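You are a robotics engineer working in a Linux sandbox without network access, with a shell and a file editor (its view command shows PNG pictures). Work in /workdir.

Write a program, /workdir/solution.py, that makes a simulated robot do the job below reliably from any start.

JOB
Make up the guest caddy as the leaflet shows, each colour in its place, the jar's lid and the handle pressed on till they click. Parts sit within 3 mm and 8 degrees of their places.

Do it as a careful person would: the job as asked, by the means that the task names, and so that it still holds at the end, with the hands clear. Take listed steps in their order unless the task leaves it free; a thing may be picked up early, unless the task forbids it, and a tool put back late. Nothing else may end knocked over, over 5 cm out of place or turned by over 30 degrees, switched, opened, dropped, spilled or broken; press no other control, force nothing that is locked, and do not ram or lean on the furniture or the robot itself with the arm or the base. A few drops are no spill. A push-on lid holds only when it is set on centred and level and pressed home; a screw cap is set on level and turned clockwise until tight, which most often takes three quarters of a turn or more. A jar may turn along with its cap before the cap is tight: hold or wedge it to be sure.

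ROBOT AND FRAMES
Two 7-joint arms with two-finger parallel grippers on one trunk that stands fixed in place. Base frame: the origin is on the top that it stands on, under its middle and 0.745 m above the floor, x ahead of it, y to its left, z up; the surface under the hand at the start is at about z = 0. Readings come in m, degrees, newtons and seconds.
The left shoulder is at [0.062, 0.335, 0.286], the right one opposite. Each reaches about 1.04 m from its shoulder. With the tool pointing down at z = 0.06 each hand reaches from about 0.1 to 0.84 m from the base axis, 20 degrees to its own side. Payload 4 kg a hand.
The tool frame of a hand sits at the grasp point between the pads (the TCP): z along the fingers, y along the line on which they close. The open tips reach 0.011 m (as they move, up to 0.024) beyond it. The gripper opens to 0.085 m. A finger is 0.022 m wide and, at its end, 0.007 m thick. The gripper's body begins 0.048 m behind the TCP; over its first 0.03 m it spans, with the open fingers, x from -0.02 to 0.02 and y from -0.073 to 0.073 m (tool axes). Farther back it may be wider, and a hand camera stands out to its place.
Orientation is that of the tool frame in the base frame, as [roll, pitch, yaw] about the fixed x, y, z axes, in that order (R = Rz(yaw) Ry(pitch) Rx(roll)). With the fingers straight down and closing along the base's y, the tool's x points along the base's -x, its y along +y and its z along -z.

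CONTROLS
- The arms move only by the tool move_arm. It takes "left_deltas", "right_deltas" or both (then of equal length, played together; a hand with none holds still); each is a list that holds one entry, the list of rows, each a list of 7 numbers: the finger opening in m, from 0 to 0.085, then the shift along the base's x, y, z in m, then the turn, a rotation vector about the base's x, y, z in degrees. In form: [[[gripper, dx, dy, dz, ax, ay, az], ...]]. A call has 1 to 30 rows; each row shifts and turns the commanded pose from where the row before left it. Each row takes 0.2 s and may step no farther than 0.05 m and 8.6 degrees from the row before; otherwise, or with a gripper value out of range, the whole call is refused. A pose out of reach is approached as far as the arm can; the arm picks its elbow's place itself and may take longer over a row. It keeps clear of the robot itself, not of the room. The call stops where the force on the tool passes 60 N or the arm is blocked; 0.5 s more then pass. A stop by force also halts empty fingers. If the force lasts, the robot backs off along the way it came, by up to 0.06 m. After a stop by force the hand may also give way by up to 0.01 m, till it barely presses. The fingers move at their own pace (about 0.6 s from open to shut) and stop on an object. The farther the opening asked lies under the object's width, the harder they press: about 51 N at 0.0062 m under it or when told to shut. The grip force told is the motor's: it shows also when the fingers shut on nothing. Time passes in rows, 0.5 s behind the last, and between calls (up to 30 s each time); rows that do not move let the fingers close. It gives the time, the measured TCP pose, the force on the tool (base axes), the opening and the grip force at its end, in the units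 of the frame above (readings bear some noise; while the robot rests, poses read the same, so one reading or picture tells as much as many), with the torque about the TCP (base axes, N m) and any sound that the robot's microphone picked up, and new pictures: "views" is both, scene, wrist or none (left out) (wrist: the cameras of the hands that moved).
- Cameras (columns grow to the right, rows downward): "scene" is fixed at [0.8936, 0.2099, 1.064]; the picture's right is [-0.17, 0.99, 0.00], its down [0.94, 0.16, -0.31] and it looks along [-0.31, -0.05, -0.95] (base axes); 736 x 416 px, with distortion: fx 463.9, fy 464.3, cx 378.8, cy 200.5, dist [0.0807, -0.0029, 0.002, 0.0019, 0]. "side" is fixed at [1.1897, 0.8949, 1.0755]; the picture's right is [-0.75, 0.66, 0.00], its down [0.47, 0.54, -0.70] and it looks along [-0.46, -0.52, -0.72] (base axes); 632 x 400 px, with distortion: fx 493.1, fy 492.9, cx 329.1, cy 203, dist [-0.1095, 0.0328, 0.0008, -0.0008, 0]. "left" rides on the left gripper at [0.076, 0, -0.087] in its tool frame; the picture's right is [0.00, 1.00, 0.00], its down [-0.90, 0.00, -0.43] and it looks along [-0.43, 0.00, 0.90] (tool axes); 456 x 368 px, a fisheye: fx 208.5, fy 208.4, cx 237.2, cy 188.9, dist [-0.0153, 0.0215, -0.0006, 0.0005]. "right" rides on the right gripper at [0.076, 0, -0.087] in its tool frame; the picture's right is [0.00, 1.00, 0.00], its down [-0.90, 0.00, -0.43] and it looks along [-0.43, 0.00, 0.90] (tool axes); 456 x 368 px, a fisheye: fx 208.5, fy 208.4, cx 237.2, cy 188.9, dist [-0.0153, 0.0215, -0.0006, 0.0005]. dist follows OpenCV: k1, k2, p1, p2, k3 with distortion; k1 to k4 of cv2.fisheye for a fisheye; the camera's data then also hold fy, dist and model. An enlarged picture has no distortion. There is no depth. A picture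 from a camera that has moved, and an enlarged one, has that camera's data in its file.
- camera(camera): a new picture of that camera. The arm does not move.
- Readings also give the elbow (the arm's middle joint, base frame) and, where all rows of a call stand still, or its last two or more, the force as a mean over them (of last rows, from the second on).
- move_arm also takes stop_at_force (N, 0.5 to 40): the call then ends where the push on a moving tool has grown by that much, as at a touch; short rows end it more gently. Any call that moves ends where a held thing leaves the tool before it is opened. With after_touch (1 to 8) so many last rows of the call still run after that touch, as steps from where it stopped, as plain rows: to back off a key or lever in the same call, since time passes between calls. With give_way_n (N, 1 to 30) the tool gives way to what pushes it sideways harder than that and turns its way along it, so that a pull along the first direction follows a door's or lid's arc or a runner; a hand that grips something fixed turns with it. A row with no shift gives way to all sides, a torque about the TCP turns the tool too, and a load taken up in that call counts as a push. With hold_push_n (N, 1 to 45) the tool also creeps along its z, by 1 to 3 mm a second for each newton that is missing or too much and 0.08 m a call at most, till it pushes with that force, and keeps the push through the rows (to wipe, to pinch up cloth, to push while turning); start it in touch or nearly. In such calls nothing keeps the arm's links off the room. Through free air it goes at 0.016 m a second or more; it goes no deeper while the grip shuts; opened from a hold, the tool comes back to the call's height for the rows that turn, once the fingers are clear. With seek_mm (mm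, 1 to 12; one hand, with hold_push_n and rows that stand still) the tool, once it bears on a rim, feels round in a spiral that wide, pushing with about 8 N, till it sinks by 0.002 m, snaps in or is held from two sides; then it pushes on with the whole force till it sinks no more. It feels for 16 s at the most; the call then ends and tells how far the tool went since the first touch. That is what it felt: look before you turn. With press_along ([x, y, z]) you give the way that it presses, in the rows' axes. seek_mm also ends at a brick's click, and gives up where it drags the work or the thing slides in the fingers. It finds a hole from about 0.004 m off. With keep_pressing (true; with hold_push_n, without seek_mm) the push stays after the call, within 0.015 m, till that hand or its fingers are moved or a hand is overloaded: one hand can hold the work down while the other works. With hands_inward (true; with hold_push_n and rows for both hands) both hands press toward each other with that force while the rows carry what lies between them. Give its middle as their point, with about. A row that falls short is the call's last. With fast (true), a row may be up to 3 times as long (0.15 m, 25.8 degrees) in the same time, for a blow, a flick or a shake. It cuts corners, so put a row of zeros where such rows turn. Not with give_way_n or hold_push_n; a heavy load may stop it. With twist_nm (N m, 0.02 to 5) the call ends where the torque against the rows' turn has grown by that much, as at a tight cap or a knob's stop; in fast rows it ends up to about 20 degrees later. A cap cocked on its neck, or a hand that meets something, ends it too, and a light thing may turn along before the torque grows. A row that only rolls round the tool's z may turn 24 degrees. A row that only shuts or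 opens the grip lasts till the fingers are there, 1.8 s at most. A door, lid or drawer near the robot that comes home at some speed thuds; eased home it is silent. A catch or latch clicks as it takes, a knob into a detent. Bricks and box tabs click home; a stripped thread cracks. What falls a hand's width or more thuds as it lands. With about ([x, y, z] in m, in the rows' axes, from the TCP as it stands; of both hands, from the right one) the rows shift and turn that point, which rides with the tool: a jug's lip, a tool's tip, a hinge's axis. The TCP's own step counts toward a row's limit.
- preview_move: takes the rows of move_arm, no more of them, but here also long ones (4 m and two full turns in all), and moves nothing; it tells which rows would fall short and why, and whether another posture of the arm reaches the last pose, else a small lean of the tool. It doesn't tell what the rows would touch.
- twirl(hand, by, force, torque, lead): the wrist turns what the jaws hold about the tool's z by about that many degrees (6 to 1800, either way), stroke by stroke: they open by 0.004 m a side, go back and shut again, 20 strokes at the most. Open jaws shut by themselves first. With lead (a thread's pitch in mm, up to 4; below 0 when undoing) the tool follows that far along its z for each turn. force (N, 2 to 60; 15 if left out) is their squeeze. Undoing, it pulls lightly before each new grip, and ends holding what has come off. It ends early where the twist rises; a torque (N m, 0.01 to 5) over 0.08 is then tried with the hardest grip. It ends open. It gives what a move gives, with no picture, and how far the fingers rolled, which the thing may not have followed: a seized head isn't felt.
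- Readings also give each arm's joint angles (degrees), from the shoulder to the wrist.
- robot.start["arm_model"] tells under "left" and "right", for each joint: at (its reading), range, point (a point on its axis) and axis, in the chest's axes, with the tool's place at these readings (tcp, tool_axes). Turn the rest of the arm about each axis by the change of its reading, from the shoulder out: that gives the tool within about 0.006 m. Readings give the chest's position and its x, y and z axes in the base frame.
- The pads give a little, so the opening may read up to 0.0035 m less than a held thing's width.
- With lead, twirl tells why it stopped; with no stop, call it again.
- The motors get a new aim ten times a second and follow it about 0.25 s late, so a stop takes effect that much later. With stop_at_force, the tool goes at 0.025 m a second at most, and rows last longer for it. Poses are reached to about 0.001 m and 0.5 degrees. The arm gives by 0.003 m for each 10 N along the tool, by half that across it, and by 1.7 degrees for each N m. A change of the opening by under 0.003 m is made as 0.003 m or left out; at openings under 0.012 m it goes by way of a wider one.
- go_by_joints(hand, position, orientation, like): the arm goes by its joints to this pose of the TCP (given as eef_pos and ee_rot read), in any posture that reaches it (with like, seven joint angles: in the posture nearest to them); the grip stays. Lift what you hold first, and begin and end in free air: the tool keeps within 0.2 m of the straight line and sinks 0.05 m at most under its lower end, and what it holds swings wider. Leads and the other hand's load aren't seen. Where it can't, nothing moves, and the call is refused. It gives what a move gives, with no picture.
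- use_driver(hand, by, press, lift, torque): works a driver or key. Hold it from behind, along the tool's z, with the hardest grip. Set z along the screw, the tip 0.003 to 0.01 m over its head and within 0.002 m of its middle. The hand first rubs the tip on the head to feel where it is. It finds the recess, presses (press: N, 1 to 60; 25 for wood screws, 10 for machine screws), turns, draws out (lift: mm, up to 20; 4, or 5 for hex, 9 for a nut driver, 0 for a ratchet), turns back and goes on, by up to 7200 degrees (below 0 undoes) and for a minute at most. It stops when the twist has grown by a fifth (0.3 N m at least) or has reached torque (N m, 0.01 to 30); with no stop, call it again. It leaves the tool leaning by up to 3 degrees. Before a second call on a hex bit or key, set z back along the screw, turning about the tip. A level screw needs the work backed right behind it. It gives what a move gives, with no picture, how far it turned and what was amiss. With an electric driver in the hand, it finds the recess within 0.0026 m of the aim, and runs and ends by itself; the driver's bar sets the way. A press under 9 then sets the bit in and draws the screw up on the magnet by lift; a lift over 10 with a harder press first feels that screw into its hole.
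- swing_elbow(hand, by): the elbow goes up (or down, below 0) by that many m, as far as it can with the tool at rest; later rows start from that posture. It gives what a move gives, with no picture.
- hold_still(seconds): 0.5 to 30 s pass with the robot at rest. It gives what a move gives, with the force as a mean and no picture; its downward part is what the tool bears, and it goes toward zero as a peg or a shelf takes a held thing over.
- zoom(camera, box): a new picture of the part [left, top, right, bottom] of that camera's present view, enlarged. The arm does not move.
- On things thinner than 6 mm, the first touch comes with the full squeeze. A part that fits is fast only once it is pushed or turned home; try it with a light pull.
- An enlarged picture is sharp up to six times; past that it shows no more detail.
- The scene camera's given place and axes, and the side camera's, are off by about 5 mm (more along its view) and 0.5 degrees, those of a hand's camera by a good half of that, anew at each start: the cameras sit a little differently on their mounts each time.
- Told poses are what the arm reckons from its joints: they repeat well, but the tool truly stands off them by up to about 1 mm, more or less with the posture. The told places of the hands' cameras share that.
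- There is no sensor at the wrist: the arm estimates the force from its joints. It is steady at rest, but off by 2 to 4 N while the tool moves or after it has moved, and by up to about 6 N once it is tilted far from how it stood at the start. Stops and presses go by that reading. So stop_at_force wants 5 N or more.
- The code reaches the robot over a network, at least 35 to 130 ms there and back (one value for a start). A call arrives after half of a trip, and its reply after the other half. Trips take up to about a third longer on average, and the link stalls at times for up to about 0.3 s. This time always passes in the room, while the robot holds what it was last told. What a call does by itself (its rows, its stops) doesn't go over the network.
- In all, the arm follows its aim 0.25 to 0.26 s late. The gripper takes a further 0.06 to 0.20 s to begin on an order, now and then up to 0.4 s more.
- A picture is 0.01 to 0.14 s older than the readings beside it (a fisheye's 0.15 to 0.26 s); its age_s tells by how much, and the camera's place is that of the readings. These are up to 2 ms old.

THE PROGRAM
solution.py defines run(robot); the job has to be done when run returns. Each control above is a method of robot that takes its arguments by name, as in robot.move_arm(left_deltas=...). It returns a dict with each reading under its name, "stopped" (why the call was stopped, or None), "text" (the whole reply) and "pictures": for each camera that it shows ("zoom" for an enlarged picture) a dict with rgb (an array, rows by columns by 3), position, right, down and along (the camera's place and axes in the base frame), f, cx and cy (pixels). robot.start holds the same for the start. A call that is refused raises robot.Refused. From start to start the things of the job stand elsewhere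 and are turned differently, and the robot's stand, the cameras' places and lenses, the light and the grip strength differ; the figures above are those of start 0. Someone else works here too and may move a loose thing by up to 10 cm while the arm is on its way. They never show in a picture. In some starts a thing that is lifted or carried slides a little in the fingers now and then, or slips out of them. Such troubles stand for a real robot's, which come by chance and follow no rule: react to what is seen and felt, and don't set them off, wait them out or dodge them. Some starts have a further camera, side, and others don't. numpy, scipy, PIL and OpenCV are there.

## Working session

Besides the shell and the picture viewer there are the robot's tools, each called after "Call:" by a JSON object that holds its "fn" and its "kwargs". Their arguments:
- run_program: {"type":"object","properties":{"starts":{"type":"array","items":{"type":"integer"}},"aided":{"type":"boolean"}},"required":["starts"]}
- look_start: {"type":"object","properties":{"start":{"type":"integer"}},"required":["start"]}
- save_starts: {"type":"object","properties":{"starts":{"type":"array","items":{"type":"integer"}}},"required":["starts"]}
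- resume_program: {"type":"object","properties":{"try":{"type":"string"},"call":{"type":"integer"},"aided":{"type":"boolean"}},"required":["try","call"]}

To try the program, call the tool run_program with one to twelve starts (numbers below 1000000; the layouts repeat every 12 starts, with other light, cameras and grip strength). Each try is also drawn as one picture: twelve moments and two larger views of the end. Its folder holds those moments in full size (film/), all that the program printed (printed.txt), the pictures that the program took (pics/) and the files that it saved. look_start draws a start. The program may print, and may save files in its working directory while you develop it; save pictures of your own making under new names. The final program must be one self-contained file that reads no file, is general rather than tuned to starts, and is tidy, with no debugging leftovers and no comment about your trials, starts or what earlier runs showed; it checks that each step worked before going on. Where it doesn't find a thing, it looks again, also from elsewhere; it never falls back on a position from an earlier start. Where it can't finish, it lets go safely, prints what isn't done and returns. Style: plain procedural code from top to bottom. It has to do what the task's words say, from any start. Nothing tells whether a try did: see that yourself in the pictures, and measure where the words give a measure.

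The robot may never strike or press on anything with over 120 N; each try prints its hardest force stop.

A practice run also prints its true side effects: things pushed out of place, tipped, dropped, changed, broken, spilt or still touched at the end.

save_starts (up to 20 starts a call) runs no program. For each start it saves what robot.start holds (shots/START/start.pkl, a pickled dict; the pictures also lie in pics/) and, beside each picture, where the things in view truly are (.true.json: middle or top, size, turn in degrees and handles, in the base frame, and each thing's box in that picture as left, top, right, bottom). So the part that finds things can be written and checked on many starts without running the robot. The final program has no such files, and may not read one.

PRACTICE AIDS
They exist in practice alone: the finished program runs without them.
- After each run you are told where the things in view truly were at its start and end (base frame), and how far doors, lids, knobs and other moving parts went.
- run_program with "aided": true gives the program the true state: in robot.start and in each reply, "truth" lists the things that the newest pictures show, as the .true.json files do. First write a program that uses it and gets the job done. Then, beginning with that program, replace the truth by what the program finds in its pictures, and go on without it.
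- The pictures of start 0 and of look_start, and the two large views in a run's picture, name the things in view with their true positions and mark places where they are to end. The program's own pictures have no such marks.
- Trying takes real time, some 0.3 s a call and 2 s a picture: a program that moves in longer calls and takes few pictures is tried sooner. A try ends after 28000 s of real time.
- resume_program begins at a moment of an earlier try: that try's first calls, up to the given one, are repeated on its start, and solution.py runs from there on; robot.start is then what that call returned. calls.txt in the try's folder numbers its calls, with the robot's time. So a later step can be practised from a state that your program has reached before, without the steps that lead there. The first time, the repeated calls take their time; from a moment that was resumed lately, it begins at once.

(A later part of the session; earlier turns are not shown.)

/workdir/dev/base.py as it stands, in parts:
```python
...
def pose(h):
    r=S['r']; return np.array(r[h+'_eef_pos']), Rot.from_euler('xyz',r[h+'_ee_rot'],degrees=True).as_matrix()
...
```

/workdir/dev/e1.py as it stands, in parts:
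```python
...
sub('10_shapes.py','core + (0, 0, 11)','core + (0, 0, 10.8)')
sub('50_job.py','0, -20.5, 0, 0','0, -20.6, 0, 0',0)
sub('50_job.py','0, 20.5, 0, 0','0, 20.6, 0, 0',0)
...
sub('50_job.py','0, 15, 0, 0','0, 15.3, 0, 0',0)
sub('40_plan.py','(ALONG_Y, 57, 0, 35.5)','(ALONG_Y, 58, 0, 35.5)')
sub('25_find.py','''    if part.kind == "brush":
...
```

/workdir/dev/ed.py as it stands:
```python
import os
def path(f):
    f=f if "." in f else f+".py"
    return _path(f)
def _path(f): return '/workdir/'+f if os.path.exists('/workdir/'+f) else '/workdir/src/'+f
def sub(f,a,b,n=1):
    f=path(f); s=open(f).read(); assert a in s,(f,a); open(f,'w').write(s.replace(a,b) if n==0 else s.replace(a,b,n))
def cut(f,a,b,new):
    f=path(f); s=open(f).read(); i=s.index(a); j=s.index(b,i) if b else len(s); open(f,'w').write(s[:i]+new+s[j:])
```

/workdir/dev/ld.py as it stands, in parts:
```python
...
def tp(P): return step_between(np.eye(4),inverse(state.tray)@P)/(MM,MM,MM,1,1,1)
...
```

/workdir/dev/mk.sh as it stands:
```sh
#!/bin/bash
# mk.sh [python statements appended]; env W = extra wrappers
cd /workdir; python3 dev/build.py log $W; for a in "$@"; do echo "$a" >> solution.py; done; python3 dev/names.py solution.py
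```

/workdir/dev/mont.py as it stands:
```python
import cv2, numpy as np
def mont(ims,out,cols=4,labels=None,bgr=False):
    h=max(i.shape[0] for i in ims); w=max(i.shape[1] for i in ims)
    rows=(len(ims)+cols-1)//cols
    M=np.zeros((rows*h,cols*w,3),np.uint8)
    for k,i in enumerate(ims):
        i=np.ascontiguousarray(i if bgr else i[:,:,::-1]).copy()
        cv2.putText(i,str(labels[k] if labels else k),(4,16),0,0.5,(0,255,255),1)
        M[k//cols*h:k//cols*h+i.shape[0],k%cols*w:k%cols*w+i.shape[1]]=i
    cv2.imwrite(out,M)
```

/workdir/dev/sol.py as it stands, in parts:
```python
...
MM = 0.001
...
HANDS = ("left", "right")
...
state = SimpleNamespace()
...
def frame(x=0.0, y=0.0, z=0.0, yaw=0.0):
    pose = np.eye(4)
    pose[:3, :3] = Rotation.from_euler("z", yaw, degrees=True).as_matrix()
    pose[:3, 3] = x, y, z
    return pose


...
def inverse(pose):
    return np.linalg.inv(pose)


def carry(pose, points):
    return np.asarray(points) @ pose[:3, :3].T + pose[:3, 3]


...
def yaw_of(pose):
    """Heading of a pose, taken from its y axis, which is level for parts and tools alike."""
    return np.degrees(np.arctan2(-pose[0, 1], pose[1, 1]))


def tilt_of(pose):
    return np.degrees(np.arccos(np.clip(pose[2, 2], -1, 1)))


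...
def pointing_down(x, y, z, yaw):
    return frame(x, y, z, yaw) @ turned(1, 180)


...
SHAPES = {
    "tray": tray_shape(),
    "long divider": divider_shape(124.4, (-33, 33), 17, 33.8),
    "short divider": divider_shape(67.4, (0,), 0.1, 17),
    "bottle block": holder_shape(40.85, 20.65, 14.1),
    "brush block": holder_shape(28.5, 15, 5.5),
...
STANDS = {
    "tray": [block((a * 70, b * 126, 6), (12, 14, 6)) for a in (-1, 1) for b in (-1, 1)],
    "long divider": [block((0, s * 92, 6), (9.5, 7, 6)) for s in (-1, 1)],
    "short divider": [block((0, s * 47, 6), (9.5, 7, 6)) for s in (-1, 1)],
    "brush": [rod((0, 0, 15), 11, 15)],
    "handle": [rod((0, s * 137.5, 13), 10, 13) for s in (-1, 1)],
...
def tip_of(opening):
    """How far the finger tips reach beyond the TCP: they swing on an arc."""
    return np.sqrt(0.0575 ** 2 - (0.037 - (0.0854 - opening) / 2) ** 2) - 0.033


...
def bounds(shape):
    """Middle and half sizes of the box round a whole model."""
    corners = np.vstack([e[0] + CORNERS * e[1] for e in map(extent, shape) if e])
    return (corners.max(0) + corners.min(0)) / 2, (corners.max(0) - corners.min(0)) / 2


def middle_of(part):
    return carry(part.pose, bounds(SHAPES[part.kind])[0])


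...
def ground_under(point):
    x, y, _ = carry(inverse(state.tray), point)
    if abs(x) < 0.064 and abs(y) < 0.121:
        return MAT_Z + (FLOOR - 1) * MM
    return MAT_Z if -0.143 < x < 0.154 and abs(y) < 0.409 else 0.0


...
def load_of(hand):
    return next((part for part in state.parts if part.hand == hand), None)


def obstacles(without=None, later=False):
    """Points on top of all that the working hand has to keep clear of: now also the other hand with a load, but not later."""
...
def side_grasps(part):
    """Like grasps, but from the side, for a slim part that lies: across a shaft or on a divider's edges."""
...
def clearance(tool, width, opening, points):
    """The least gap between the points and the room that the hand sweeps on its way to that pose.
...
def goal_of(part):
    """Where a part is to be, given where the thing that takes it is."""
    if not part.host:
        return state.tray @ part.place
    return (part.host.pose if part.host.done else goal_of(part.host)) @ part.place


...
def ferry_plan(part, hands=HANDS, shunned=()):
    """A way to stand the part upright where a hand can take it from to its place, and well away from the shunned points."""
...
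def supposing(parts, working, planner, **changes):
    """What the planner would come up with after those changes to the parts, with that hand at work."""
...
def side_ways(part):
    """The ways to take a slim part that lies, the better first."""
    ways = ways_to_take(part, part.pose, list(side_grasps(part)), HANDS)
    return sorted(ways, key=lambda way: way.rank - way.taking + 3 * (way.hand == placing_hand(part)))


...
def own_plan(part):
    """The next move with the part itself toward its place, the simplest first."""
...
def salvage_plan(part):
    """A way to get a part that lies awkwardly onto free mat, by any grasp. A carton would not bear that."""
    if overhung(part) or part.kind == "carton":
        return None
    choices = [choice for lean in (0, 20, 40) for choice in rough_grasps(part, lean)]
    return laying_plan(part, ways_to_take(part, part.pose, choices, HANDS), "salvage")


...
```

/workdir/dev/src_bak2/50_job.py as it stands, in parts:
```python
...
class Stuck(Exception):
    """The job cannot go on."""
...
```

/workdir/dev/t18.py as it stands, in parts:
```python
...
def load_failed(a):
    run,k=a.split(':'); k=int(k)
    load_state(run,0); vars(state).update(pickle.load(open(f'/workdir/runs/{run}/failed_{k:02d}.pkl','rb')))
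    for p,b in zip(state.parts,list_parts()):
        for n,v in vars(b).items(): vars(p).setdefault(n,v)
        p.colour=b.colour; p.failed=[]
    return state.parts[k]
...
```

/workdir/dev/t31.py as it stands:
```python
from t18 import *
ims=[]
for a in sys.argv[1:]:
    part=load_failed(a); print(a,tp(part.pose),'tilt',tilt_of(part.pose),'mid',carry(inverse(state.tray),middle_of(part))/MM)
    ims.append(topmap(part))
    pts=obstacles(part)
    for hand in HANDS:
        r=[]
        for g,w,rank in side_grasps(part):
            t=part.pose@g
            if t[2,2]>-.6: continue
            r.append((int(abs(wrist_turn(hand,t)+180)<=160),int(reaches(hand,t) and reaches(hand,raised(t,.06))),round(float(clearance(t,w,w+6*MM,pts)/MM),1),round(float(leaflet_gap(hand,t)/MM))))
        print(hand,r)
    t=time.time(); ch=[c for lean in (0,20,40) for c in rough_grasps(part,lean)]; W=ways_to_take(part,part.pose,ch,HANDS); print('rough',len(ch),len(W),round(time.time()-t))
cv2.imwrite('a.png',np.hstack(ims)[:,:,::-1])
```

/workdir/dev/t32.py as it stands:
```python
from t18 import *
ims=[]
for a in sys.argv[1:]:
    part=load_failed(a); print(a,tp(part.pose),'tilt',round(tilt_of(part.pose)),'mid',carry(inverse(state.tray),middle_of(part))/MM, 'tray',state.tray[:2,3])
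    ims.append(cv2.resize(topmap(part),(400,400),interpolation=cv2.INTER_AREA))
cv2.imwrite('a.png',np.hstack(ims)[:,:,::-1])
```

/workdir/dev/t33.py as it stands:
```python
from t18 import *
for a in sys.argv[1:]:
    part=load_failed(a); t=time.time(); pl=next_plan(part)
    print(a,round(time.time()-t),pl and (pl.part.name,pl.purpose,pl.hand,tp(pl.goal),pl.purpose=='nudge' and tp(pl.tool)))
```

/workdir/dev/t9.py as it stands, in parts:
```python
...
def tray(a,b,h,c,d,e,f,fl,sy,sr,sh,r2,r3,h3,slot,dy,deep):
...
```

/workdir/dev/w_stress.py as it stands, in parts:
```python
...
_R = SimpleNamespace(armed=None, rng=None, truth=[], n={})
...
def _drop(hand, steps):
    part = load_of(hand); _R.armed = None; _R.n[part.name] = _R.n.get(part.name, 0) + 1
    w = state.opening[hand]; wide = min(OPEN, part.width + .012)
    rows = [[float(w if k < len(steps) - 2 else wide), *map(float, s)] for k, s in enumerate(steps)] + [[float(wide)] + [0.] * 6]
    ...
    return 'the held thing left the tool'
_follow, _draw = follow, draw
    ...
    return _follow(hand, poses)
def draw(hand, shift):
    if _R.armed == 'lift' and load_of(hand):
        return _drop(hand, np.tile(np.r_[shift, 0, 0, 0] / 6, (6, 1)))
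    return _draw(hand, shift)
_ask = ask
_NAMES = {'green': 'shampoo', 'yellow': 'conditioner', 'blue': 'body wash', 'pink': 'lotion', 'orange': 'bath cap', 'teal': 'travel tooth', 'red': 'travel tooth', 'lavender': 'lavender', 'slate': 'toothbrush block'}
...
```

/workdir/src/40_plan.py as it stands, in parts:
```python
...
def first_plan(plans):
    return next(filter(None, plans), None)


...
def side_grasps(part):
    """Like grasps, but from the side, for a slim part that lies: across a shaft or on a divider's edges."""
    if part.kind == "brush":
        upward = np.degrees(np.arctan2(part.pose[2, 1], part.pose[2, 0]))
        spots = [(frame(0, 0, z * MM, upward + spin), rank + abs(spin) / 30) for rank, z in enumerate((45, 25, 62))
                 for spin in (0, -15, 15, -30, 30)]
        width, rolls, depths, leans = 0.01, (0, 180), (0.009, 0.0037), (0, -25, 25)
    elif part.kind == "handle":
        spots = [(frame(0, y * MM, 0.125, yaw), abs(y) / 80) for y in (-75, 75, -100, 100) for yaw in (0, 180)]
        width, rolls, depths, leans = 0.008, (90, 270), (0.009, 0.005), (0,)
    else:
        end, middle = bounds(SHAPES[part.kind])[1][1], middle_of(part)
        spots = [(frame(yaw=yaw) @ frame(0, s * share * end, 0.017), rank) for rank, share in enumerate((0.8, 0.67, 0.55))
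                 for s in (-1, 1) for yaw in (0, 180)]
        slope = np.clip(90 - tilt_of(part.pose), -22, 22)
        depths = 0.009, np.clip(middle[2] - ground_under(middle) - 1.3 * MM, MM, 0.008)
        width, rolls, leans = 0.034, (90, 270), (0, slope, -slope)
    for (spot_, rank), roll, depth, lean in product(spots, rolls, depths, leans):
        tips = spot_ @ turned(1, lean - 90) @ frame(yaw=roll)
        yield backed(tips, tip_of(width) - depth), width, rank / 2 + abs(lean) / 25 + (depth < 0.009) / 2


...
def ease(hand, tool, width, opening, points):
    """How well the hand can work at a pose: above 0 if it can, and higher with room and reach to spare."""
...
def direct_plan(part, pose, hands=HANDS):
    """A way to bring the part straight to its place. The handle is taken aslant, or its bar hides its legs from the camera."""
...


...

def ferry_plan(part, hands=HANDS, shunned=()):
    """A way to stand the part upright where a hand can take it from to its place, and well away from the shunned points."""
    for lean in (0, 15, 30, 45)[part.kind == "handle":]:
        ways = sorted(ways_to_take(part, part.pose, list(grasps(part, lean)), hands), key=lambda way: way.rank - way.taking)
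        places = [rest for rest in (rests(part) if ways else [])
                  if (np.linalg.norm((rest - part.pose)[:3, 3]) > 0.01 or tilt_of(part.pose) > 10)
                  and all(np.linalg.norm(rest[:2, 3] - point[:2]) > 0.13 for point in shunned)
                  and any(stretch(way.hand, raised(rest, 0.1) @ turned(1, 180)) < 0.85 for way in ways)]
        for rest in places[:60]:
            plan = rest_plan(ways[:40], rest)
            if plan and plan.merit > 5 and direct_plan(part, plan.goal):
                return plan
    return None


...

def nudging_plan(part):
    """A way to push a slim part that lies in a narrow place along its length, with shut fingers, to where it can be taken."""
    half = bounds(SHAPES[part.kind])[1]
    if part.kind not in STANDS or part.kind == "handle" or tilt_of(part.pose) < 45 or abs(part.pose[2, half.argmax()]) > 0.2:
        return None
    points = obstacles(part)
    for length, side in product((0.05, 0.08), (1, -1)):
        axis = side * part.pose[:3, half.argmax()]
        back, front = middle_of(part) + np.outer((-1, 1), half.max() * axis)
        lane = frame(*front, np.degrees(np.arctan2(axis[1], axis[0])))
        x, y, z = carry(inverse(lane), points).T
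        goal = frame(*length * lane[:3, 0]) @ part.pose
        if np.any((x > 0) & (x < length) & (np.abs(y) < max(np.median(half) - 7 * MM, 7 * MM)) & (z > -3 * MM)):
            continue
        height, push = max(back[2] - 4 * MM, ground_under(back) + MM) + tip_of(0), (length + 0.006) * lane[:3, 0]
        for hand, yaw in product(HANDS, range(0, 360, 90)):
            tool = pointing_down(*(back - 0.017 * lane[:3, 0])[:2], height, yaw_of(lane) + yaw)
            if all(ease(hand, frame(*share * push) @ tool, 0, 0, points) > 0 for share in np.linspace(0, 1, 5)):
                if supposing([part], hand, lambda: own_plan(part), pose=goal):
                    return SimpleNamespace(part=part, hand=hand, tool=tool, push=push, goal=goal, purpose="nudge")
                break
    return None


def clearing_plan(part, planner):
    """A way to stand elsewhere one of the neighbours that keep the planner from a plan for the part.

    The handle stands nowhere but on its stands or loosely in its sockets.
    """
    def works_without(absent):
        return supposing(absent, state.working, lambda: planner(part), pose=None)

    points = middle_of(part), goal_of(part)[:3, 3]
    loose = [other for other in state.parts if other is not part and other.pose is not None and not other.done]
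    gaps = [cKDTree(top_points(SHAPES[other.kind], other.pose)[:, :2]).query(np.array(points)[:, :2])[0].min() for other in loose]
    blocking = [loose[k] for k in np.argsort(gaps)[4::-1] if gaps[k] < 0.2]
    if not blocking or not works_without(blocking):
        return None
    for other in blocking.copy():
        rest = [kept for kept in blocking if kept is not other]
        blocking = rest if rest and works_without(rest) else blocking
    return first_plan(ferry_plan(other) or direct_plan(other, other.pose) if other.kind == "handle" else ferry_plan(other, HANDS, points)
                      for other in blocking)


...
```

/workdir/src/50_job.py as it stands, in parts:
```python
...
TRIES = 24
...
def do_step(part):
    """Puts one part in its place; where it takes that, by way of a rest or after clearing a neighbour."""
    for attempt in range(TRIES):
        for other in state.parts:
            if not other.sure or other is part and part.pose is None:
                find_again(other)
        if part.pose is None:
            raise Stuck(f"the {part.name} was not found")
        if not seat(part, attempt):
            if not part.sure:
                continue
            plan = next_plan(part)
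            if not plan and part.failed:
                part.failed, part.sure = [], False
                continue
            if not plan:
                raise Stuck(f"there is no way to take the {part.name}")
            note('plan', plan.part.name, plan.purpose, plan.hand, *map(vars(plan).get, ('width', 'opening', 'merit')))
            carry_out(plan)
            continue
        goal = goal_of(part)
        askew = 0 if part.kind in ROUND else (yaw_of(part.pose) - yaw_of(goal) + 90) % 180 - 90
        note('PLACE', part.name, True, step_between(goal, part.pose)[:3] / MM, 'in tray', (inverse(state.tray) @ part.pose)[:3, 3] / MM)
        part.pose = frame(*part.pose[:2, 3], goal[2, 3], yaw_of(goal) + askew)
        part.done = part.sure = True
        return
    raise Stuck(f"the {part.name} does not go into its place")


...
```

```bash
cd /workdir; for s in 1034 1038 1040 1041 1043 1049; do echo == $s; sed -n '/STEP long/,$p' runs/042_start$s/log.txt | grep "plan \|LOST\|find_again\|TRUE\|FAILED\|!" | grep -v "touch" | cut -c1-135; done; cd dev; python3 t32.py 042_start1040:0 042_start1041:0 042_start1049:1; python3 t31.py 042_start1049:1 | cut -c1-400;  python3 t32.py 042_start1040:0 042_start1041:0 042_start1049:1 >/dev/null
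```

```text
== 1034
[73] plan long divider place right 0.006 0.019 15.3156
[92] LOST long divider [122.07  -0.13  40.81  -0.14  -0.2   -0.08]
[100] find_again long divider 1.0 [122.36  -1.07  -0.45  -0.18  -0.     0.01]
[100]    TRUE long divider [121.8   -0.54  17.  ] tilt 0 ('tilt', 0, 'miss', array([ 0.1, -0.7, -0.5]))
[100] plan long divider place right 0.006 0.019 15.8151
[155] plan left short divider place right 0.006 0.019 14.1697
[177] LOST left short divider [  9.09 -79.28  70.56  -0.09  -0.3  -72.25]
[196] find_again left short divider 0.9805 [  16.56 -111.56   43.55   53.77   94.47  -41.02]
[196]    TRUE left short divider [  24.67 -125.8    39.08] tilt 106 ('tilt', 105, 'miss', array([ 0.3, -0.1,  0. ]))
[196] plan left short divider offer right 0.034 0.047 4.5975
[227] find_again left short divider 0.894 [  15.88 -111.59   43.5    53.31   93.98  -41.21]
[227]    TRUE left short divider [  23.96 -125.09   39.08] tilt 106 ('tilt', 105, 'miss', array([-0.2, -0.7,  0.2]))
[227] plan left short divider salvage right 0.0342 0.0472 1.8722
[256] plan left short divider offer left 0.034 0.04 4.3009
[285] plan over ('rest', np.float64(14.299373686196745), array([0.  , 0.02, 0.04]))
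[320] plan left short divider place right 0.006 0.019 14.169
== 1038
[77] plan long divider place right 0.006 0.019 15.3152
[96] LOST long divider [122.47  -0.3   40.06  -0.03  -0.     0.15]
[104] find_again long divider 1.0 [123.54  -0.44  -0.21   0.04  -0.36   0.  ]
[104]    TRUE long divider [122.61  -0.89  17.  ] tilt 0 ('tilt', 0, 'miss', array([ 0.9, -0.3, -0.2]))
[104] plan long divider place right 0.006 0.019 15.8142
[154] plan left short divider place right 0.006 0.019 14.1699
[168]   ! move_arm ['stopped in row 6 (right hand): the held thing left the tool']
[168] LOST left short divider [  59.37 -254.38   39.43    0.17    0.      0.01]
[177] find_again left short divider 0.8627 [  60.61 -254.51   -0.92   -0.05   -0.02   -0.07]
[177]    TRUE left short divider [  59.34 -254.76   17.43] tilt 0 ('tilt', 0, 'miss', array([ 1.1, -0.7, -1.3]))
[177] plan left short divider place right 0.006 0.019 14.1693
== 1040
[74] plan long divider place left 0.006 0.019 14.9075
[94] LOST long divider [124.82   0.65  40.16   0.13  -0.3   -0.33]
[114] find_again long divider 0.9631 [ 123.71    0.31   15.03   -0.12 -109.75    0.43]
[114]    TRUE long divider [104.72   0.85  11.  ] tilt 121 ('tilt', 110, 'miss', array([ 3. , -0.6, -1.7]))
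[114] FAILED long divider there is no way to take the long divider
== 1041
[79] plan long divider place left 0.006 0.019 14.9031
[99] LOST long divider [123.75  -0.1   40.71   0.14  -0.5   -0.08]
[121] find_again long divider 0.9403 [ 124.73   -0.11    6.29  131.97   -0.26 -122.03]
[121]    TRUE long divider [106.22   0.57  11.  ] tilt 122 ('tilt', 94, 'miss', array([ 1.6, -0.7, -6. ]))
[121] FAILED long divider there is no way to take the long divider
== 1043
[74] plan long divider place left 0.006 0.019 14.8731
[93] LOST long divider [123.4   -0.53  40.96   0.24   0.5   -0.03]
[101] find_again long divider 1.0 [122.67   0.28  -0.13   0.06   0.45   0.04]
[101]    TRUE long divider [123.32   0.96  17.  ] tilt 0 ('tilt', 0, 'miss', array([-0.5, -0.7, -0.1]))
[101] plan long divider place left 0.006 0.019 15.3707
[150] plan left short divider place left 0.006 0.012 12.4834
[167] LOST left short divider [ 11.61 -86.49  70.54  -0.19   0.51  67.48]
[187] find_again left short divider 0.9177 [  22.   -110.27   41.45  -98.76  -46.07  -87.14]
[187]    TRUE left short divider [ 31.06 -95.38  40.16] tilt 94 ('tilt', 94, 'miss', array([ 0.5, -0.9,  0. ]))
[187] plan left short divider salvage left 0.0344 0.0474 2.9112
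[218] plan left short divider offer left 0.034 0.047 6.35
[226] plan left short divider offer left 0.034 0.04 8.3967
[249] find_again left short divider 0.9859 [126.48  -0.59   3.58  -2.02 -89.05  -2.63]
[249]    TRUE left short divider [108.93   0.72   3.17] tilt 90 ('tilt', 89, 'miss', array([ 0.6, -0.4,  0.7]))
[249] plan left short divider offer left 0.034 0.04 6.0942
[275] plan over ('rest', np.float64(13.477383980323111), array([-0.  , -0.02,  0.04]))
[308] plan left short divider place right 0.006 0.012 12.5468
== 1049
[75] plan long divider place right 0.006 0.019 15.3068
[94] LOST long divider [123.54   0.43  39.88   0.03   0.4    0.03]
[102] find_again long divider 1.0 [124.48  -0.06  -0.17  -0.15  -0.52   0.  ]
[102]    TRUE long divider [123.72   0.78  17.  ] tilt 0 ('tilt', 1, 'miss', array([-0.1, -1. , -0.2]))
[102] plan long divider place right 0.006 0.019 15.8056
[151] plan left short divider place right 0.006 0.019 15.1694
[172] LOST left short divider [  46.79 -191.74   74.53    0.49    0.62  -24.06]
[189] find_again left short divider 0.9225 [  47.12 -208.37    2.92 -123.23    3.63  127.72]
[189]    TRUE left short divider [  29.52 -206.86    3.02] tilt 90 ('tilt', 88, 'miss', array([ 0.1, -0.8,  0.5]))
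[189] FAILED left short divider there is no way to take the left short divider
042_start1040:0 [ 123.71    0.31   15.03   -0.12 -109.75    0.43] tilt 110 mid [107.71   0.24   9.28] tray [0.55 0.21]
042_start1041:0 [ 124.73   -0.11    6.29  131.97   -0.26 -122.03] tilt 94 mid [107.78  -0.13   4.96] tray [0.55 0.21]
042_start1049:1 [  47.12 -208.37    2.92 -123.23    3.63  127.72] tilt 88 mid [  30.16 -207.36    3.53] tray [0.5  0.01]
042_start1049:1 [  47.12 -208.37    2.92 -123.23    3.63  127.72] tilt 87.95385718061283 mid [  30.16 -207.36    3.53]
left [(1, 1, -26.0, 144), (1, 1, -29.9, 138), (1, 1, -22.1, 150), (1, 1, -11.2, 147), (1, 1, -7.9, 141), (1, 1, -14.3, 152), (1, 1, -26.0, 144), (1, 1, -29.9, 138), (1, 1, -22.1, 150), (1, 1, -11.2, 147), (1, 1, -7.9, 141), (1, 1, -14.3, 152), (1, 1, -25.8, 148), (1, 1, -29.6, 143), (1, 1, -21.9, 154), (1, 1, -6.0, 151), (1, 1, -5.4, 145), (1, 1, -6.0, 156), (1, 1, -25.8, 148), (1, 1, -29.6, 143),
right [(1, 1, -26.0, 299), (1, 1, -29.9, 308), (1, 1, -22.1, 289), (1, 1, -11.2, 302), (1, 1, -7.9, 309), (1, 1, -14.3, 291), (0, 0, -26.0, 299), (0, 1, -29.9, 308), (0, 0, -22.1, 289), (0, 0, -11.2, 302), (0, 1, -7.9, 309), (0, 0, -14.3, 291), (1, 1, -25.8, 297), (1, 1, -29.6, 299), (1, 1, -21.9, 295), (1, 1, -6.0, 298), (1, 1, -5.4, 300), (1, 1, -6.0, 296), (0, 0, -25.8, 297), (0, 0, -29.6, 299)
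rough 30 0 0
```

View /workdir/dev/a.png

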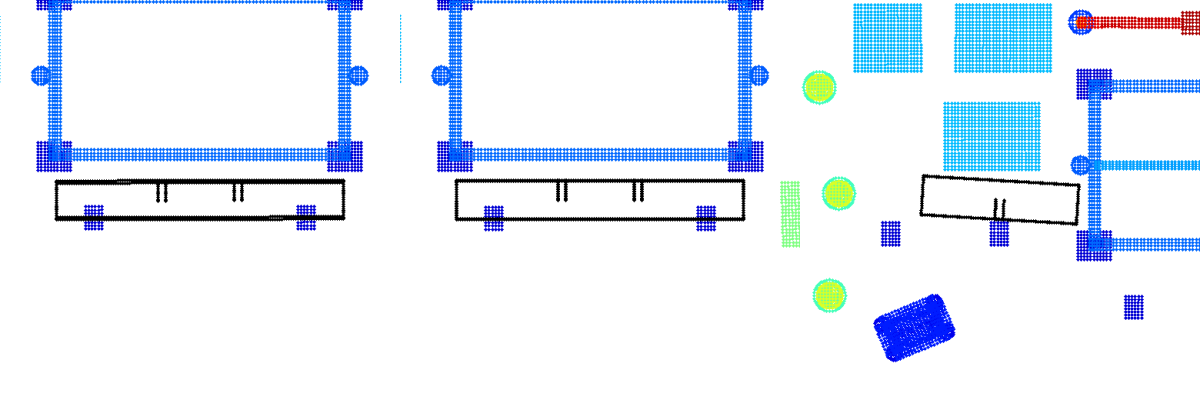

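```bash
cd /workdir/dev; cat > t36.py <<'EOF'
from t18 import *
part=load_failed('042_start1049:1')
P={p.name:p for p in state.parts}
for absent in (['soap dish'],['soap dish','left bottle block','green bottle','pink bottle','blue bottle']):
    def f():
        W=side_ways(part); pl=own_plan(part); s=salvage_plan(part)
        return [(w.hand,round(w.taking,1)) for w in W], pl and pl.purpose, s and s.purpose
    print(absent,supposing([P[n] for n in absent],state.working,f,pose=None))
d=P['soap dish']; print(tp(d.pose), ferry_plan(d) is not None, ferry_plan(d,HANDS,(middle_of(part),goal_of(part)[:3,3])) is not None)
def g():
    pts=obstacles(part)
    for gr,w,rank in side_grasps(part):
        t=part.pose@gr
        if t[2,2]<-.6 and rank<9: print(tp(t)[:3],round(rank,2),round(clearance(t,w,w+6*MM,pts)/MM,1),end=' | ')
supposing([d],state.working,g,pose=None)
EOF
python3 t36.py | cut -c1-1500
```

```text
['soap dish'] ([('left', np.float64(9.9)), ('left', np.float64(9.8)), ('left', np.float64(9.9)), ('left', np.float64(9.8)), ('left', np.float64(9.9)), ('left', np.float64(9.9)), ('left', np.float64(9.9)), ('left', np.float64(9.8)), ('left', np.float64(8.8)), ('left', np.float64(8.8)), ('left', np.float64(8.8)), ('left', np.float64(8.8)), ('left', np.float64(8.8)), ('left', np.float64(8.8)), ('left', np.float64(8.8)), ('left', np.float64(8.8)), ('right', np.float64(9.9)), ('right', np.float64(9.9)), ('right', np.float64(9.9)), ('right', np.float64(9.9)), ('right', np.float64(8.9)), ('left', np.float64(6.1)), ('left', np.float64(6.1)), ('left', np.float64(5.4)), ('left', np.float64(5.4)), ('right', np.float64(8.9)), ('left', np.float64(5.7)), ('left', np.float64(5.7)), ('left', np.float64(5.5)), ('left', np.float64(5.5)), ('left', np.float64(4.9)), ('left', np.float64(4.9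)), ('right', np.float64(8.9)), ('right', np.float64(8.9)), ('left', np.float64(5.7)), ('left', np.float64(5.7)), ('left', np.float64(5.1)), ('left', np.float64(5.1)), ('left', np.float64(5.5)), ('left', np.float64(5.1)), ('left', np.float64(5.5)), ('left', np.float64(5.1)), ('left', np.float64(4.9)), ('left', np.float64(4.9)), ('left', np.float64(5.1)), ('left', np.float64(5.1)), ('left', np.float64(5.0)), ('left', np.float64(4.9)), ('right', np.float64(6.2)), ('right', np.float64(5.6)), ('right', np.float64(5.8)), ('right', np.float64(5.6)), ('right', np.float64(5.0)), ('right', np.float64(5.8)), ('right', np
['soap dish', 'left bottle block', 'green bottle', 'pink bottle', 'blue bottle'] ([('left', np.float64(9.9)), ('left', np.float64(9.8)), ('left', np.float64(9.9)), ('left', np.float64(9.8)), ('left', np.float64(9.9)), ('left', np.float64(9.9)), ('left', np.float64(9.9)), ('left', np.float64(9.8)), ('left', np.float64(8.8)), ('left', np.float64(8.8)), ('left', np.float64(8.8)), ('left', np.float64(8.8)), ('left', np.float64(8.8)), ('left', np.float64(8.8)), ('left', np.float64(8.8)), ('left', np.float64(8.8)), ('right', np.float64(9.9)), ('right', np.float64(9.9)), ('right', np.float64(9.9)), ('right', np.float64(9.9)), ('right', np.float64(8.9)), ('left', np.float64(6.1)), ('left', np.float64(6.1)), ('left', np.float64(5.4)), ('left', np.float64(5.4)), ('right', np.float64(8.9)), ('left', np.float64(5.7)), ('left', np.float64(5.7)), ('left', np.float64(5.5)), ('left', np.float64(5.5)), ('left', np.float64(4.9)), ('left', np.float64(4.9)), ('right', np.float64(8.9)), ('right', np.float64(8.9)), ('left', np.float64(5.7)), ('left', np.float64(5.7)), ('left', np.float64(5.1)), ('left', np.float64(5.1)), ('left', np.float64(5.5)), ('left', np.float64(5.1)), ('left', np.float64(5.5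)), ('left', np.float64(5.1)), ('left', np.float64(4.9)), ('left', np.float64(4.9)), ('left', np.float64(5.1)), ('left', np.float64(5.1)), ('left', np.float64(5.0)), ('left', np.float64(4.9)), ('right', np.float64(6.2)), ('right', np.float64(5.6)), ('right', np.float64(5.8)), ('right', np.float64(5.6)), (
[ -25.22 -214.56   -0.3    -0.24    0.67    0.05] True False
[  27.46 -261.23   17.86] 0.0 -26.0 | [  27.97 -261.26   17.83] 0.08 -29.9 | [  26.95 -261.2    17.87] 0.08 -22.1 | [  27.7  -261.25   24.65] 0.5 1.2 | [  28.45 -261.29   24.61] 0.58 -2.8 | [  26.95 -261.2    24.66] 0.58 5.1 | [  27.46 -261.23   17.86] 0.0 -26.0 | [  27.97 -261.26   17.83] 0.08 -29.9 | [  26.95 -261.2    17.87] 0.08 -22.1 | [  27.7  -261.25   24.65] 0.5 1.2 | [  28.45 -261.29   24.61] 0.58 -2.8 | [  26.95 -261.2    24.66] 0.58 5.1 | [  33.89 -153.58   17.93] 0.0 -25.8 | [  34.4  -153.61   17.91] 0.08 -29.6 | [  33.38 -153.55   17.94] 0.08 -21.9 | [  34.13 -153.6    24.72] 0.5 -6.0 | [  34.88 -153.64   24.68] 0.58 -5.4 | [  33.38 -153.55   24.73] 0.58 -6.0 | [  33.89 -153.58   17.93] 0.0 -25.8 | [  34.4  -153.61   17.91] 0.08 -29.6 | [  33.38 -153.55   17.94] 0.08 -21.9 | [  34.13 -153.6    24.72] 0.5 -6.0 | [  34.88 -153.64   24.68] 0.58 -5.4 | [  33.38 -153.55   24.73] 0.58 -6.0 | [  27.98 -252.48   17.87] 0.5 -26.0 | [  28.49 -252.51   17.84] 0.58 -29.8 | [  27.47 -252.45   17.88] 0.58 -22.1 | [  28.22 -252.5    24.65] 1.0 1.2 | [  28.98 -252.54   24.61] 1.08 -2.7 | [  27.47 -252.45   24.67] 1.08 5.1 | [  27.98 -252.48   17.87] 0.5 -26.0 | [  28.49 -252.51   17.84] 0.58 -29.8 | [  27.47 -252.45   17.88] 0.58 -22.1 | [  28.22 -252.5    24.65] 1.0 1.2 | [  28.98 -252.54   24.61] 1.08 -2.7 | [  27.47 -252.45   24.67] 1.08 5.1 | [  33.37 -162.32   17.93] 0.5 -25.8 | [  33.88 -162.35   17.9 ] 0.58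 -29.7 | [  32.85 -162.29   17.94] 0.58 -21.9 | [  33.61 -162.34  
```

```bash
cd /workdir/dev; python3 - <<'EOF'
from ed import *
cut('40_plan.py','def nudging_plan(part):','def clearing_plan','''def nudging_plan(part):
    """A way to push a slim part that lies in a narrow place along its length, with shut fingers, to where it can be taken."""
    half = bounds(SHAPES[part.kind])[1]
    _, across, along = (part.pose[:3, :3] * half).T[np.argsort(half)]
    if part.kind not in STANDS or part.kind == "handle" or tilt_of(part.pose) < 45 or abs(along[2]) > 0.2 * half.max():
        return None
    points = obstacles(part)
    for length, axis in product((0.05, 0.08), (along, -along)):
        lane = frame(*middle_of(part) + axis, np.degrees(np.arctan2(axis[1], axis[0])))
        x, y, z = carry(inverse(lane), points).T
        goal, push = frame(*length * lane[:3, 0]) @ part.pose, (length + 0.006) * lane[:3, 0]
        if np.any((x > 0) & (x < length) & (np.abs(y) < max(np.median(half) - 7 * MM, 7 * MM)) & (z > -3 * MM)):
            continue
        backs = middle_of(part) - axis - 0.017 * lane[:3, 0] + np.outer((0, 0.6, -0.6), across)
        for back, hand, yaw in product(backs, HANDS, range(0, 360, 90)):
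            tool = pointing_down(*back[:2], max(back[2] - 5 * MM, ground_under(back) + MM) + tip_of(0), yaw_of(lane) + yaw)
            if all(ease(hand, frame(*share * push) @ tool, 0, 0, points) > 0 for share in np.linspace(0, 1, 5)):
                if supposing([part], hand, lambda: own_plan(part), pose=goal):
                    return SimpleNamespace(part=part, hand=hand, tool=tool, push=push, goal=goal, purpose="nudge")
                break
    return None


''')
sub('40_plan.py',"width, rolls, leans = 0.034, (90, 270), (0, slope, -slope)","width, rolls, leans = 0.034, (90, 270), (0, slope, -slope) if abs(slope) > 6 else (0,)")
sub('40_plan.py','''def ferry_plan(part, hands=HANDS, shunned=()):
    """A way to stand the part upright where a hand can take it from to its place, and well away from the shunned points."""''','''def ferry_plan(part, hands=HANDS, shunned=(), berth=0.0):
    """A way to stand the part upright where a hand can take it from to its place, giving the shunned points that berth."""''')
sub('40_plan.py',"point[:2]) > 0.13 for point in shunned)","point[:2]) > berth for point in shunned)")
sub('40_plan.py','''    return first_plan(ferry_plan(other) or direct_plan(other, other.pose) if other.kind == "handle" else ferry_plan(other, HANDS, points)
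                      for other in blocking)''','''    return first_plan(ferry_plan(other) or direct_plan(other, other.pose) if other.kind == "handle" else
                      ferry_plan(other, HANDS, points, berth) for berth in (0.13, 0.085) for other in blocking)''')
EOF
cd ..; dev/mk.sh; cd dev; python3 t33.py 042_start1040:0 042_start1041:0 042_start1049:1 041_start1034:0 041_start1038:0
```

```text
042_start1040:0 5 ('long divider', 'nudge', 'left', array([ 123.53,   80.31,   15.03,   -0.12, -109.75,    0.43]), array([  98.53, -141.2 ,   25.87, -127.42,  127.14,    0.  ]))
042_start1041:0 2 None
042_start1049:1 4 ('soap dish', 'rest', 'left', array([ -30. , -280. ,   -0.3,    0. ,    0. ,   -0. ]), False)
041_start1034:0 4 ('long divider', 'nudge', 'left', array([109.42,  78.61,   2.38,   0.14, -71.68,   0.1 ]), array([  93.86, -142.83,   26.83, -127.44,  127.11,    0.  ]))
041_start1038:0 5 ('long divider', 'nudge', 'left', array([ 80.09, -81.26,  10.98, 140.64,   0.23, 112.05]), array([ 96.65, 140.12,  25.89, 127.28, 127.28,  -0.  ]))
```

```bash
cd /workdir/dev; python3 - <<'EOF'
from ed import *
sub('50_job.py','''            if not plan and part.failed:
                part.failed, part.sure = [], False
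                continue
            if not plan:
                raise Stuck(f"there is no way to take the {part.name}")
''','''            if not plan:
                baffled += 1
                if baffled > 3:
                    raise Stuck(f"there is no way to take the {part.name}")
                part.failed, part.sure = [], False
                continue
''')
sub('50_job.py','''    for attempt in range(TRIES):
''','''    baffled = 0
    for attempt in range(TRIES):
''')
sub('dev/w_stress.py',"def draw(hand, shift):\n","""def draw(hand, shift):
    if isinstance(_R.armed, tuple) and load_of(hand):
        _draw(hand, shift); _draw(hand, state.tray[:3, :3] @ np.array(_R.armed))
        return _drop(hand, np.zeros((2, 6)))
""")
EOF
cd ..; sed -n '/^def do_step/,/^# ---/p' src/50_job.py; W=stress dev/mk.sh "RATE=0; FORCE={'long divider':[(-.016,0,0)]}; STOP=1"
```

```text
def do_step(part):
    """Puts one part in its place; where it takes that, by way of a rest or after clearing a neighbour."""
    baffled = 0
    for attempt in range(TRIES):
        for other in state.parts:
            if not other.sure or other is part and part.pose is None:
                find_again(other)
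        if part.pose is None:
            raise Stuck(f"the {part.name} was not found")
        if not seat(part, attempt):
            if not part.sure:
                continue
            plan = next_plan(part)
            if not plan:
                baffled += 1
                if baffled > 3:
                    raise Stuck(f"there is no way to take the {part.name}")
                part.failed, part.sure = [], False
                continue
            note('plan', plan.part.name, plan.purpose, plan.hand, *map(vars(plan).get, ('width', 'opening', 'merit')))
            carry_out(plan)
            continue
        goal = goal_of(part)
        askew = 0 if part.kind in ROUND else (yaw_of(part.pose) - yaw_of(goal) + 90) % 180 - 90
        note('PLACE', part.name, True, step_between(goal, part.pose)[:3] / MM, 'in tray', (inverse(state.tray) @ part.pose)[:3, 3] / MM)
        part.pose = frame(*part.pose[:2, 3], goal[2, 3], yaw_of(goal) + askew)
        part.done = part.sure = True
        return
    raise Stuck(f"the {part.name} does not go into its place")


# ---------------------------------------------------------------- the job
```

Call:
{"fn": "run_program", "kwargs": {"starts": [1034,1040,1041,1049], "aided": true}}

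```text
start 1034: the program ran to its end; ended at 311 s after 158 calls; force stops 0; side effects: none; picture: runs/043_start1034/film.png
truly, at the start (base frame, m): long divider middle [0.55, -0.041, 0.029], turned 45.0 degrees; short divider middle [0.325, -0.177, 0.029], turned 45.0 degrees; short divider middle [0.686, 0.184, 0.029], turned 45.0 degrees; bottle block middle [0.242, -0.023, 0.034], turned 45.0 degrees; bottle block middle [0.572, 0.325, 0.034], turned 59.0 degrees; toothbrush block middle [0.171, -0.093, 0.034], turned 45.0 degrees; soap dish middle [0.295, -0.09, 0.034], turned 45.0 degrees; lavender soap middle [0.356, -0.235, 0.023], turned 93.0 degrees; travel shampoo bottle middle [0.316, -0.298, 0.054], turned 28.0 degrees; travel conditioner bottle middle [0.771, 0.259, 0.054], turned -121.0 degrees; travel body wash bottle middle [0.188, -0.163, 0.054], turned 76.0 degrees; travel lotion bottle middle [0.267, -0.177, 0.054], turned -179.0 degrees; travel toothbrush middle [0.624, 0.372, 0.076], turned 45.0 degrees; travel toothbrush middle [0.693, 0.371, 0.076], turned 45.0 degrees; bath cap carton middle [0.784, 0.175, 0.047], turned -132.0 degrees; nail kit carton middle [0.585, 0.201, 0.047], turned 45.0 degrees
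truly, at the end (base frame, m): long divider middle [0.464, 0.046, 0.035], turned 45.0 degrees; short divider middle [0.325, -0.177, 0.029], turned 45.0 degrees; short divider middle [0.686, 0.184, 0.029], turned 45.0 degrees; bottle block middle [0.242, -0.023, 0.034], turned 45.0 degrees; bottle block middle [0.572, 0.325, 0.034], turned 59.0 degrees; toothbrush block middle [0.171, -0.093, 0.034], turned 45.0 degrees; soap dish middle [0.295, -0.09, 0.034], turned 45.0 degrees; lavender soap middle [0.356, -0.235, 0.023], turned 93.0 degrees; travel shampoo bottle middle [0.316, -0.298, 0.054], turned 28.0 degrees; travel conditioner bottle middle [0.771, 0.259, 0.054], turned -121.0 degrees; travel body wash bottle middle [0.188, -0.163, 0.054], turned 76.0 degrees; travel lotion bottle middle [0.267, -0.177, 0.054], turned -179.0 degrees; travel toothbrush middle [0.624, 0.372, 0.076], turned 45.0 degrees; travel toothbrush middle [0.693, 0.371, 0.076], turned 45.0 degrees; bath cap carton middle [0.784, 0.175, 0.047], turned -132.0 degrees; nail kit carton middle [0.586, 0.201, 0.047], turned 45.0 degrees
Stopped: stop
Not done: left short divider, right short divider, left bottle block, right bottle block, toothbrush block, soap dish, green bottle, yellow bottle, blue bottle, pink bottle, teal toothbrush, red toothbrush, jar, soap, jar's lid, orange carton, white carton, handle

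start 1040: the program ran to its end; ended at 298 s after 155 calls; force stops 0; side effects: none; picture: runs/043_start1040/film.png
truly, at the start (base frame, m): long divider middle [0.668, 0.21, 0.029], turned 90.0 degrees; short divider middle [0.605, -0.045, 0.029], turned 90.0 degrees; short divider middle [0.605, 0.465, 0.029], turned 90.0 degrees; bottle block middle [0.437, 0.005, 0.034], turned 90.0 degrees; bottle block middle [0.437, 0.415, 0.034], turned 90.0 degrees; toothbrush block middle [0.457, -0.091, 0.034], turned -88.0 degrees; soap dish middle [0.522, -0.005, 0.034], turned 90.0 degrees; lavender soap middle [0.528, -0.18, 0.023], turned 149.0 degrees; travel shampoo bottle middle [0.687, -0.146, 0.054], turned -48.0 degrees; travel conditioner bottle middle [0.566, 0.595, 0.054], turned -85.0 degrees; travel body wash bottle middle [0.408, -0.153, 0.054], turned 125.0 degrees; travel lotion bottle middle [0.652, -0.095, 0.054], turned 178.0 degrees; travel toothbrush middle [0.428, 0.554, 0.076], turned 90.0 degrees; travel toothbrush middle [0.478, 0.602, 0.076], turned 90.0 degrees; bath cap carton middle [0.437, 0.502, 0.047], turned 90.0 degrees; nail kit carton middle [0.56, 0.429, 0.047], turned -179.0 degrees
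truly, at the end (base frame, m): long divider middle [0.545, 0.21, 0.035], turned 90.0 degrees; short divider middle [0.605, -0.045, 0.029], turned 90.0 degrees; short divider middle [0.605, 0.465, 0.029], turned 90.0 degrees; bottle block middle [0.437, 0.005, 0.034], turned 90.0 degrees; bottle block middle [0.437, 0.415, 0.034], turned 90.0 degrees; toothbrush block middle [0.457, -0.091, 0.034], turned -88.0 degrees; soap dish middle [0.522, -0.005, 0.034], turned 90.0 degrees; lavender soap middle [0.528, -0.18, 0.023], turned 149.0 degrees; travel shampoo bottle middle [0.687, -0.146, 0.054], turned -48.0 degrees; travel conditioner bottle middle [0.566, 0.595, 0.054], turned -85.0 degrees; travel body wash bottle middle [0.408, -0.153, 0.054], turned 125.0 degrees; travel lotion bottle middle [0.652, -0.095, 0.054], turned 178.0 degrees; travel toothbrush middle [0.428, 0.554, 0.076], turned 90.0 degrees; travel toothbrush middle [0.478, 0.602, 0.076], turned 90.0 degrees; bath cap carton middle [0.437, 0.502, 0.047], turned 90.0 degrees; nail kit carton middle [0.56, 0.429, 0.047], turned -179.0 degrees
Stopped: stop
Not done: left short divider, right short divider, left bottle block, right bottle block, toothbrush block, soap dish, green bottle, yellow bottle, blue bottle, pink bottle, teal toothbrush, red toothbrush, jar, soap, jar's lid, orange carton, white carton, handle

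start 1041: the program ran to its end; ended at 296 s after 160 calls; force stops 0; side effects: none; picture: runs/043_start1041/film.png
truly, at the start (base frame, m): long divider middle [0.668, 0.21, 0.029], turned 90.0 degrees; short divider middle [0.605, -0.045, 0.029], turned 90.0 degrees; short divider middle [0.605, 0.465, 0.029], turned 90.0 degrees; bottle block middle [0.437, 0.005, 0.034], turned 90.0 degrees; bottle block middle [0.437, 0.415, 0.034], turned 90.0 degrees; toothbrush block middle [0.46, -0.09, 0.034], turned -1.0 degrees; soap dish middle [0.522, -0.005, 0.034], turned 90.0 degrees; lavender soap middle [0.67, -0.085, 0.023], turned -88.0 degrees; travel shampoo bottle middle [0.513, -0.171, 0.054], turned 9.0 degrees; travel conditioner bottle middle [0.619, 0.601, 0.054], turned -84.0 degrees; travel body wash bottle middle [0.362, -0.166, 0.014], turned -88.0 degrees; travel lotion bottle middle [0.613, -0.147, 0.054], turned -30.0 degrees; travel toothbrush middle [0.428, 0.554, 0.076], turned 90.0 degrees; travel toothbrush middle [0.478, 0.602, 0.076], turned 90.0 degrees; bath cap carton middle [0.65, 0.538, 0.047], turned 171.0 degrees; nail kit carton middle [0.665, 0.388, 0.047], turned 92.0 degrees
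truly, at the end (base frame, m): long divider middle [0.545, 0.21, 0.035], turned 90.0 degrees; short divider middle [0.605, -0.045, 0.029], turned 90.0 degrees; short divider middle [0.605, 0.465, 0.029], turned 90.0 degrees; bottle block middle [0.437, 0.005, 0.034], turned 90.0 degrees; bottle block middle [0.437, 0.415, 0.034], turned 90.0 degrees; toothbrush block middle [0.46, -0.09, 0.034], turned -1.0 degrees; soap dish middle [0.522, -0.005, 0.034], turned 90.0 degrees; lavender soap middle [0.67, -0.085, 0.023], turned -88.0 degrees; travel shampoo bottle middle [0.513, -0.171, 0.054], turned 9.0 degrees; travel conditioner bottle middle [0.619, 0.601, 0.054], turned -84.0 degrees; travel body wash bottle middle [0.362, -0.166, 0.014], turned -88.0 degrees; travel lotion bottle middle [0.613, -0.147, 0.054], turned -30.0 degrees; travel toothbrush middle [0.428, 0.554, 0.076], turned 90.0 degrees; travel toothbrush middle [0.478, 0.602, 0.076], turned 90.0 degrees; bath cap carton middle [0.65, 0.538, 0.047], turned 171.0 degrees; nail kit carton middle [0.665, 0.388, 0.047], turned 92.0 degrees
Stopped: stop
Not done: left short divider, right short divider, left bottle block, right bottle block, toothbrush block, soap dish, green bottle, yellow bottle, blue bottle, pink bottle, teal toothbrush, red toothbrush, jar, soap, jar's lid, orange carton, white carton, handle

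start 1049: the program ran to its end; ended at 294 s after 153 calls; force stops 0; side effects: none; picture: runs/043_start1049/film.png
truly, at the start (base frame, m): long divider middle [0.585, -0.076, 0.029], turned 45.0 degrees; short divider middle [0.361, -0.212, 0.029], turned 45.0 degrees; short divider middle [0.721, 0.148, 0.029], turned 45.0 degrees; bottle block middle [0.277, -0.058, 0.034], turned 45.0 degrees; bottle block middle [0.567, 0.232, 0.034], turned 45.0 degrees; toothbrush block middle [0.206, -0.129, 0.034], turned 45.0 degrees; soap dish middle [0.33, -0.125, 0.034], turned 45.0 degrees; lavender soap middle [0.4, -0.29, 0.023], turned -113.0 degrees; travel shampoo bottle middle [0.272, -0.254, 0.054], turned -49.0 degrees; travel conditioner bottle middle [0.702, 0.289, 0.054], turned 145.0 degrees; travel body wash bottle middle [0.195, -0.201, 0.054], turned -110.0 degrees; travel lotion bottle middle [0.329, -0.322, 0.054], turned 169.0 degrees; travel toothbrush middle [0.659, 0.337, 0.076], turned 45.0 degrees; travel toothbrush middle [0.728, 0.335, 0.076], turned 45.0 degrees; bath cap carton middle [0.629, 0.293, 0.047], turned 45.0 degrees; nail kit carton middle [0.621, 0.165, 0.047], turned 45.0 degrees
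truly, at the end (base frame, m): long divider middle [0.499, 0.01, 0.035], turned 45.0 degrees; short divider middle [0.361, -0.212, 0.029], turned 45.0 degrees; short divider middle [0.721, 0.149, 0.029], turned 45.0 degrees; bottle block middle [0.277, -0.058, 0.034], turned 45.0 degrees; bottle block middle [0.567, 0.232, 0.034], turned 45.0 degrees; toothbrush block middle [0.206, -0.129, 0.034], turned 45.0 degrees; soap dish middle [0.33, -0.125, 0.034], turned 45.0 degrees; lavender soap middle [0.4, -0.29, 0.023], turned -113.0 degrees; travel shampoo bottle middle [0.272, -0.254, 0.054], turned -49.0 degrees; travel conditioner bottle middle [0.702, 0.289, 0.054], turned 145.0 degrees; travel body wash bottle middle [0.195, -0.201, 0.054], turned -110.0 degrees; travel lotion bottle middle [0.329, -0.322, 0.054], turned 169.0 degrees; travel toothbrush middle [0.659, 0.337, 0.076], turned 45.0 degrees; travel toothbrush middle [0.728, 0.335, 0.076], turned 45.0 degrees; bath cap carton middle [0.629, 0.293, 0.047], turned 45.0 degrees; nail kit carton middle [0.621, 0.165, 0.047], turned 45.0 degrees
Stopped: stop
Not done: left short divider, right short divider, left bottle block, right bottle block, toothbrush block, soap dish, green bottle, yellow bottle, blue bottle, pink bottle, teal toothbrush, red toothbrush, jar, soap, jar's lid, orange carton, white carton, handle
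```

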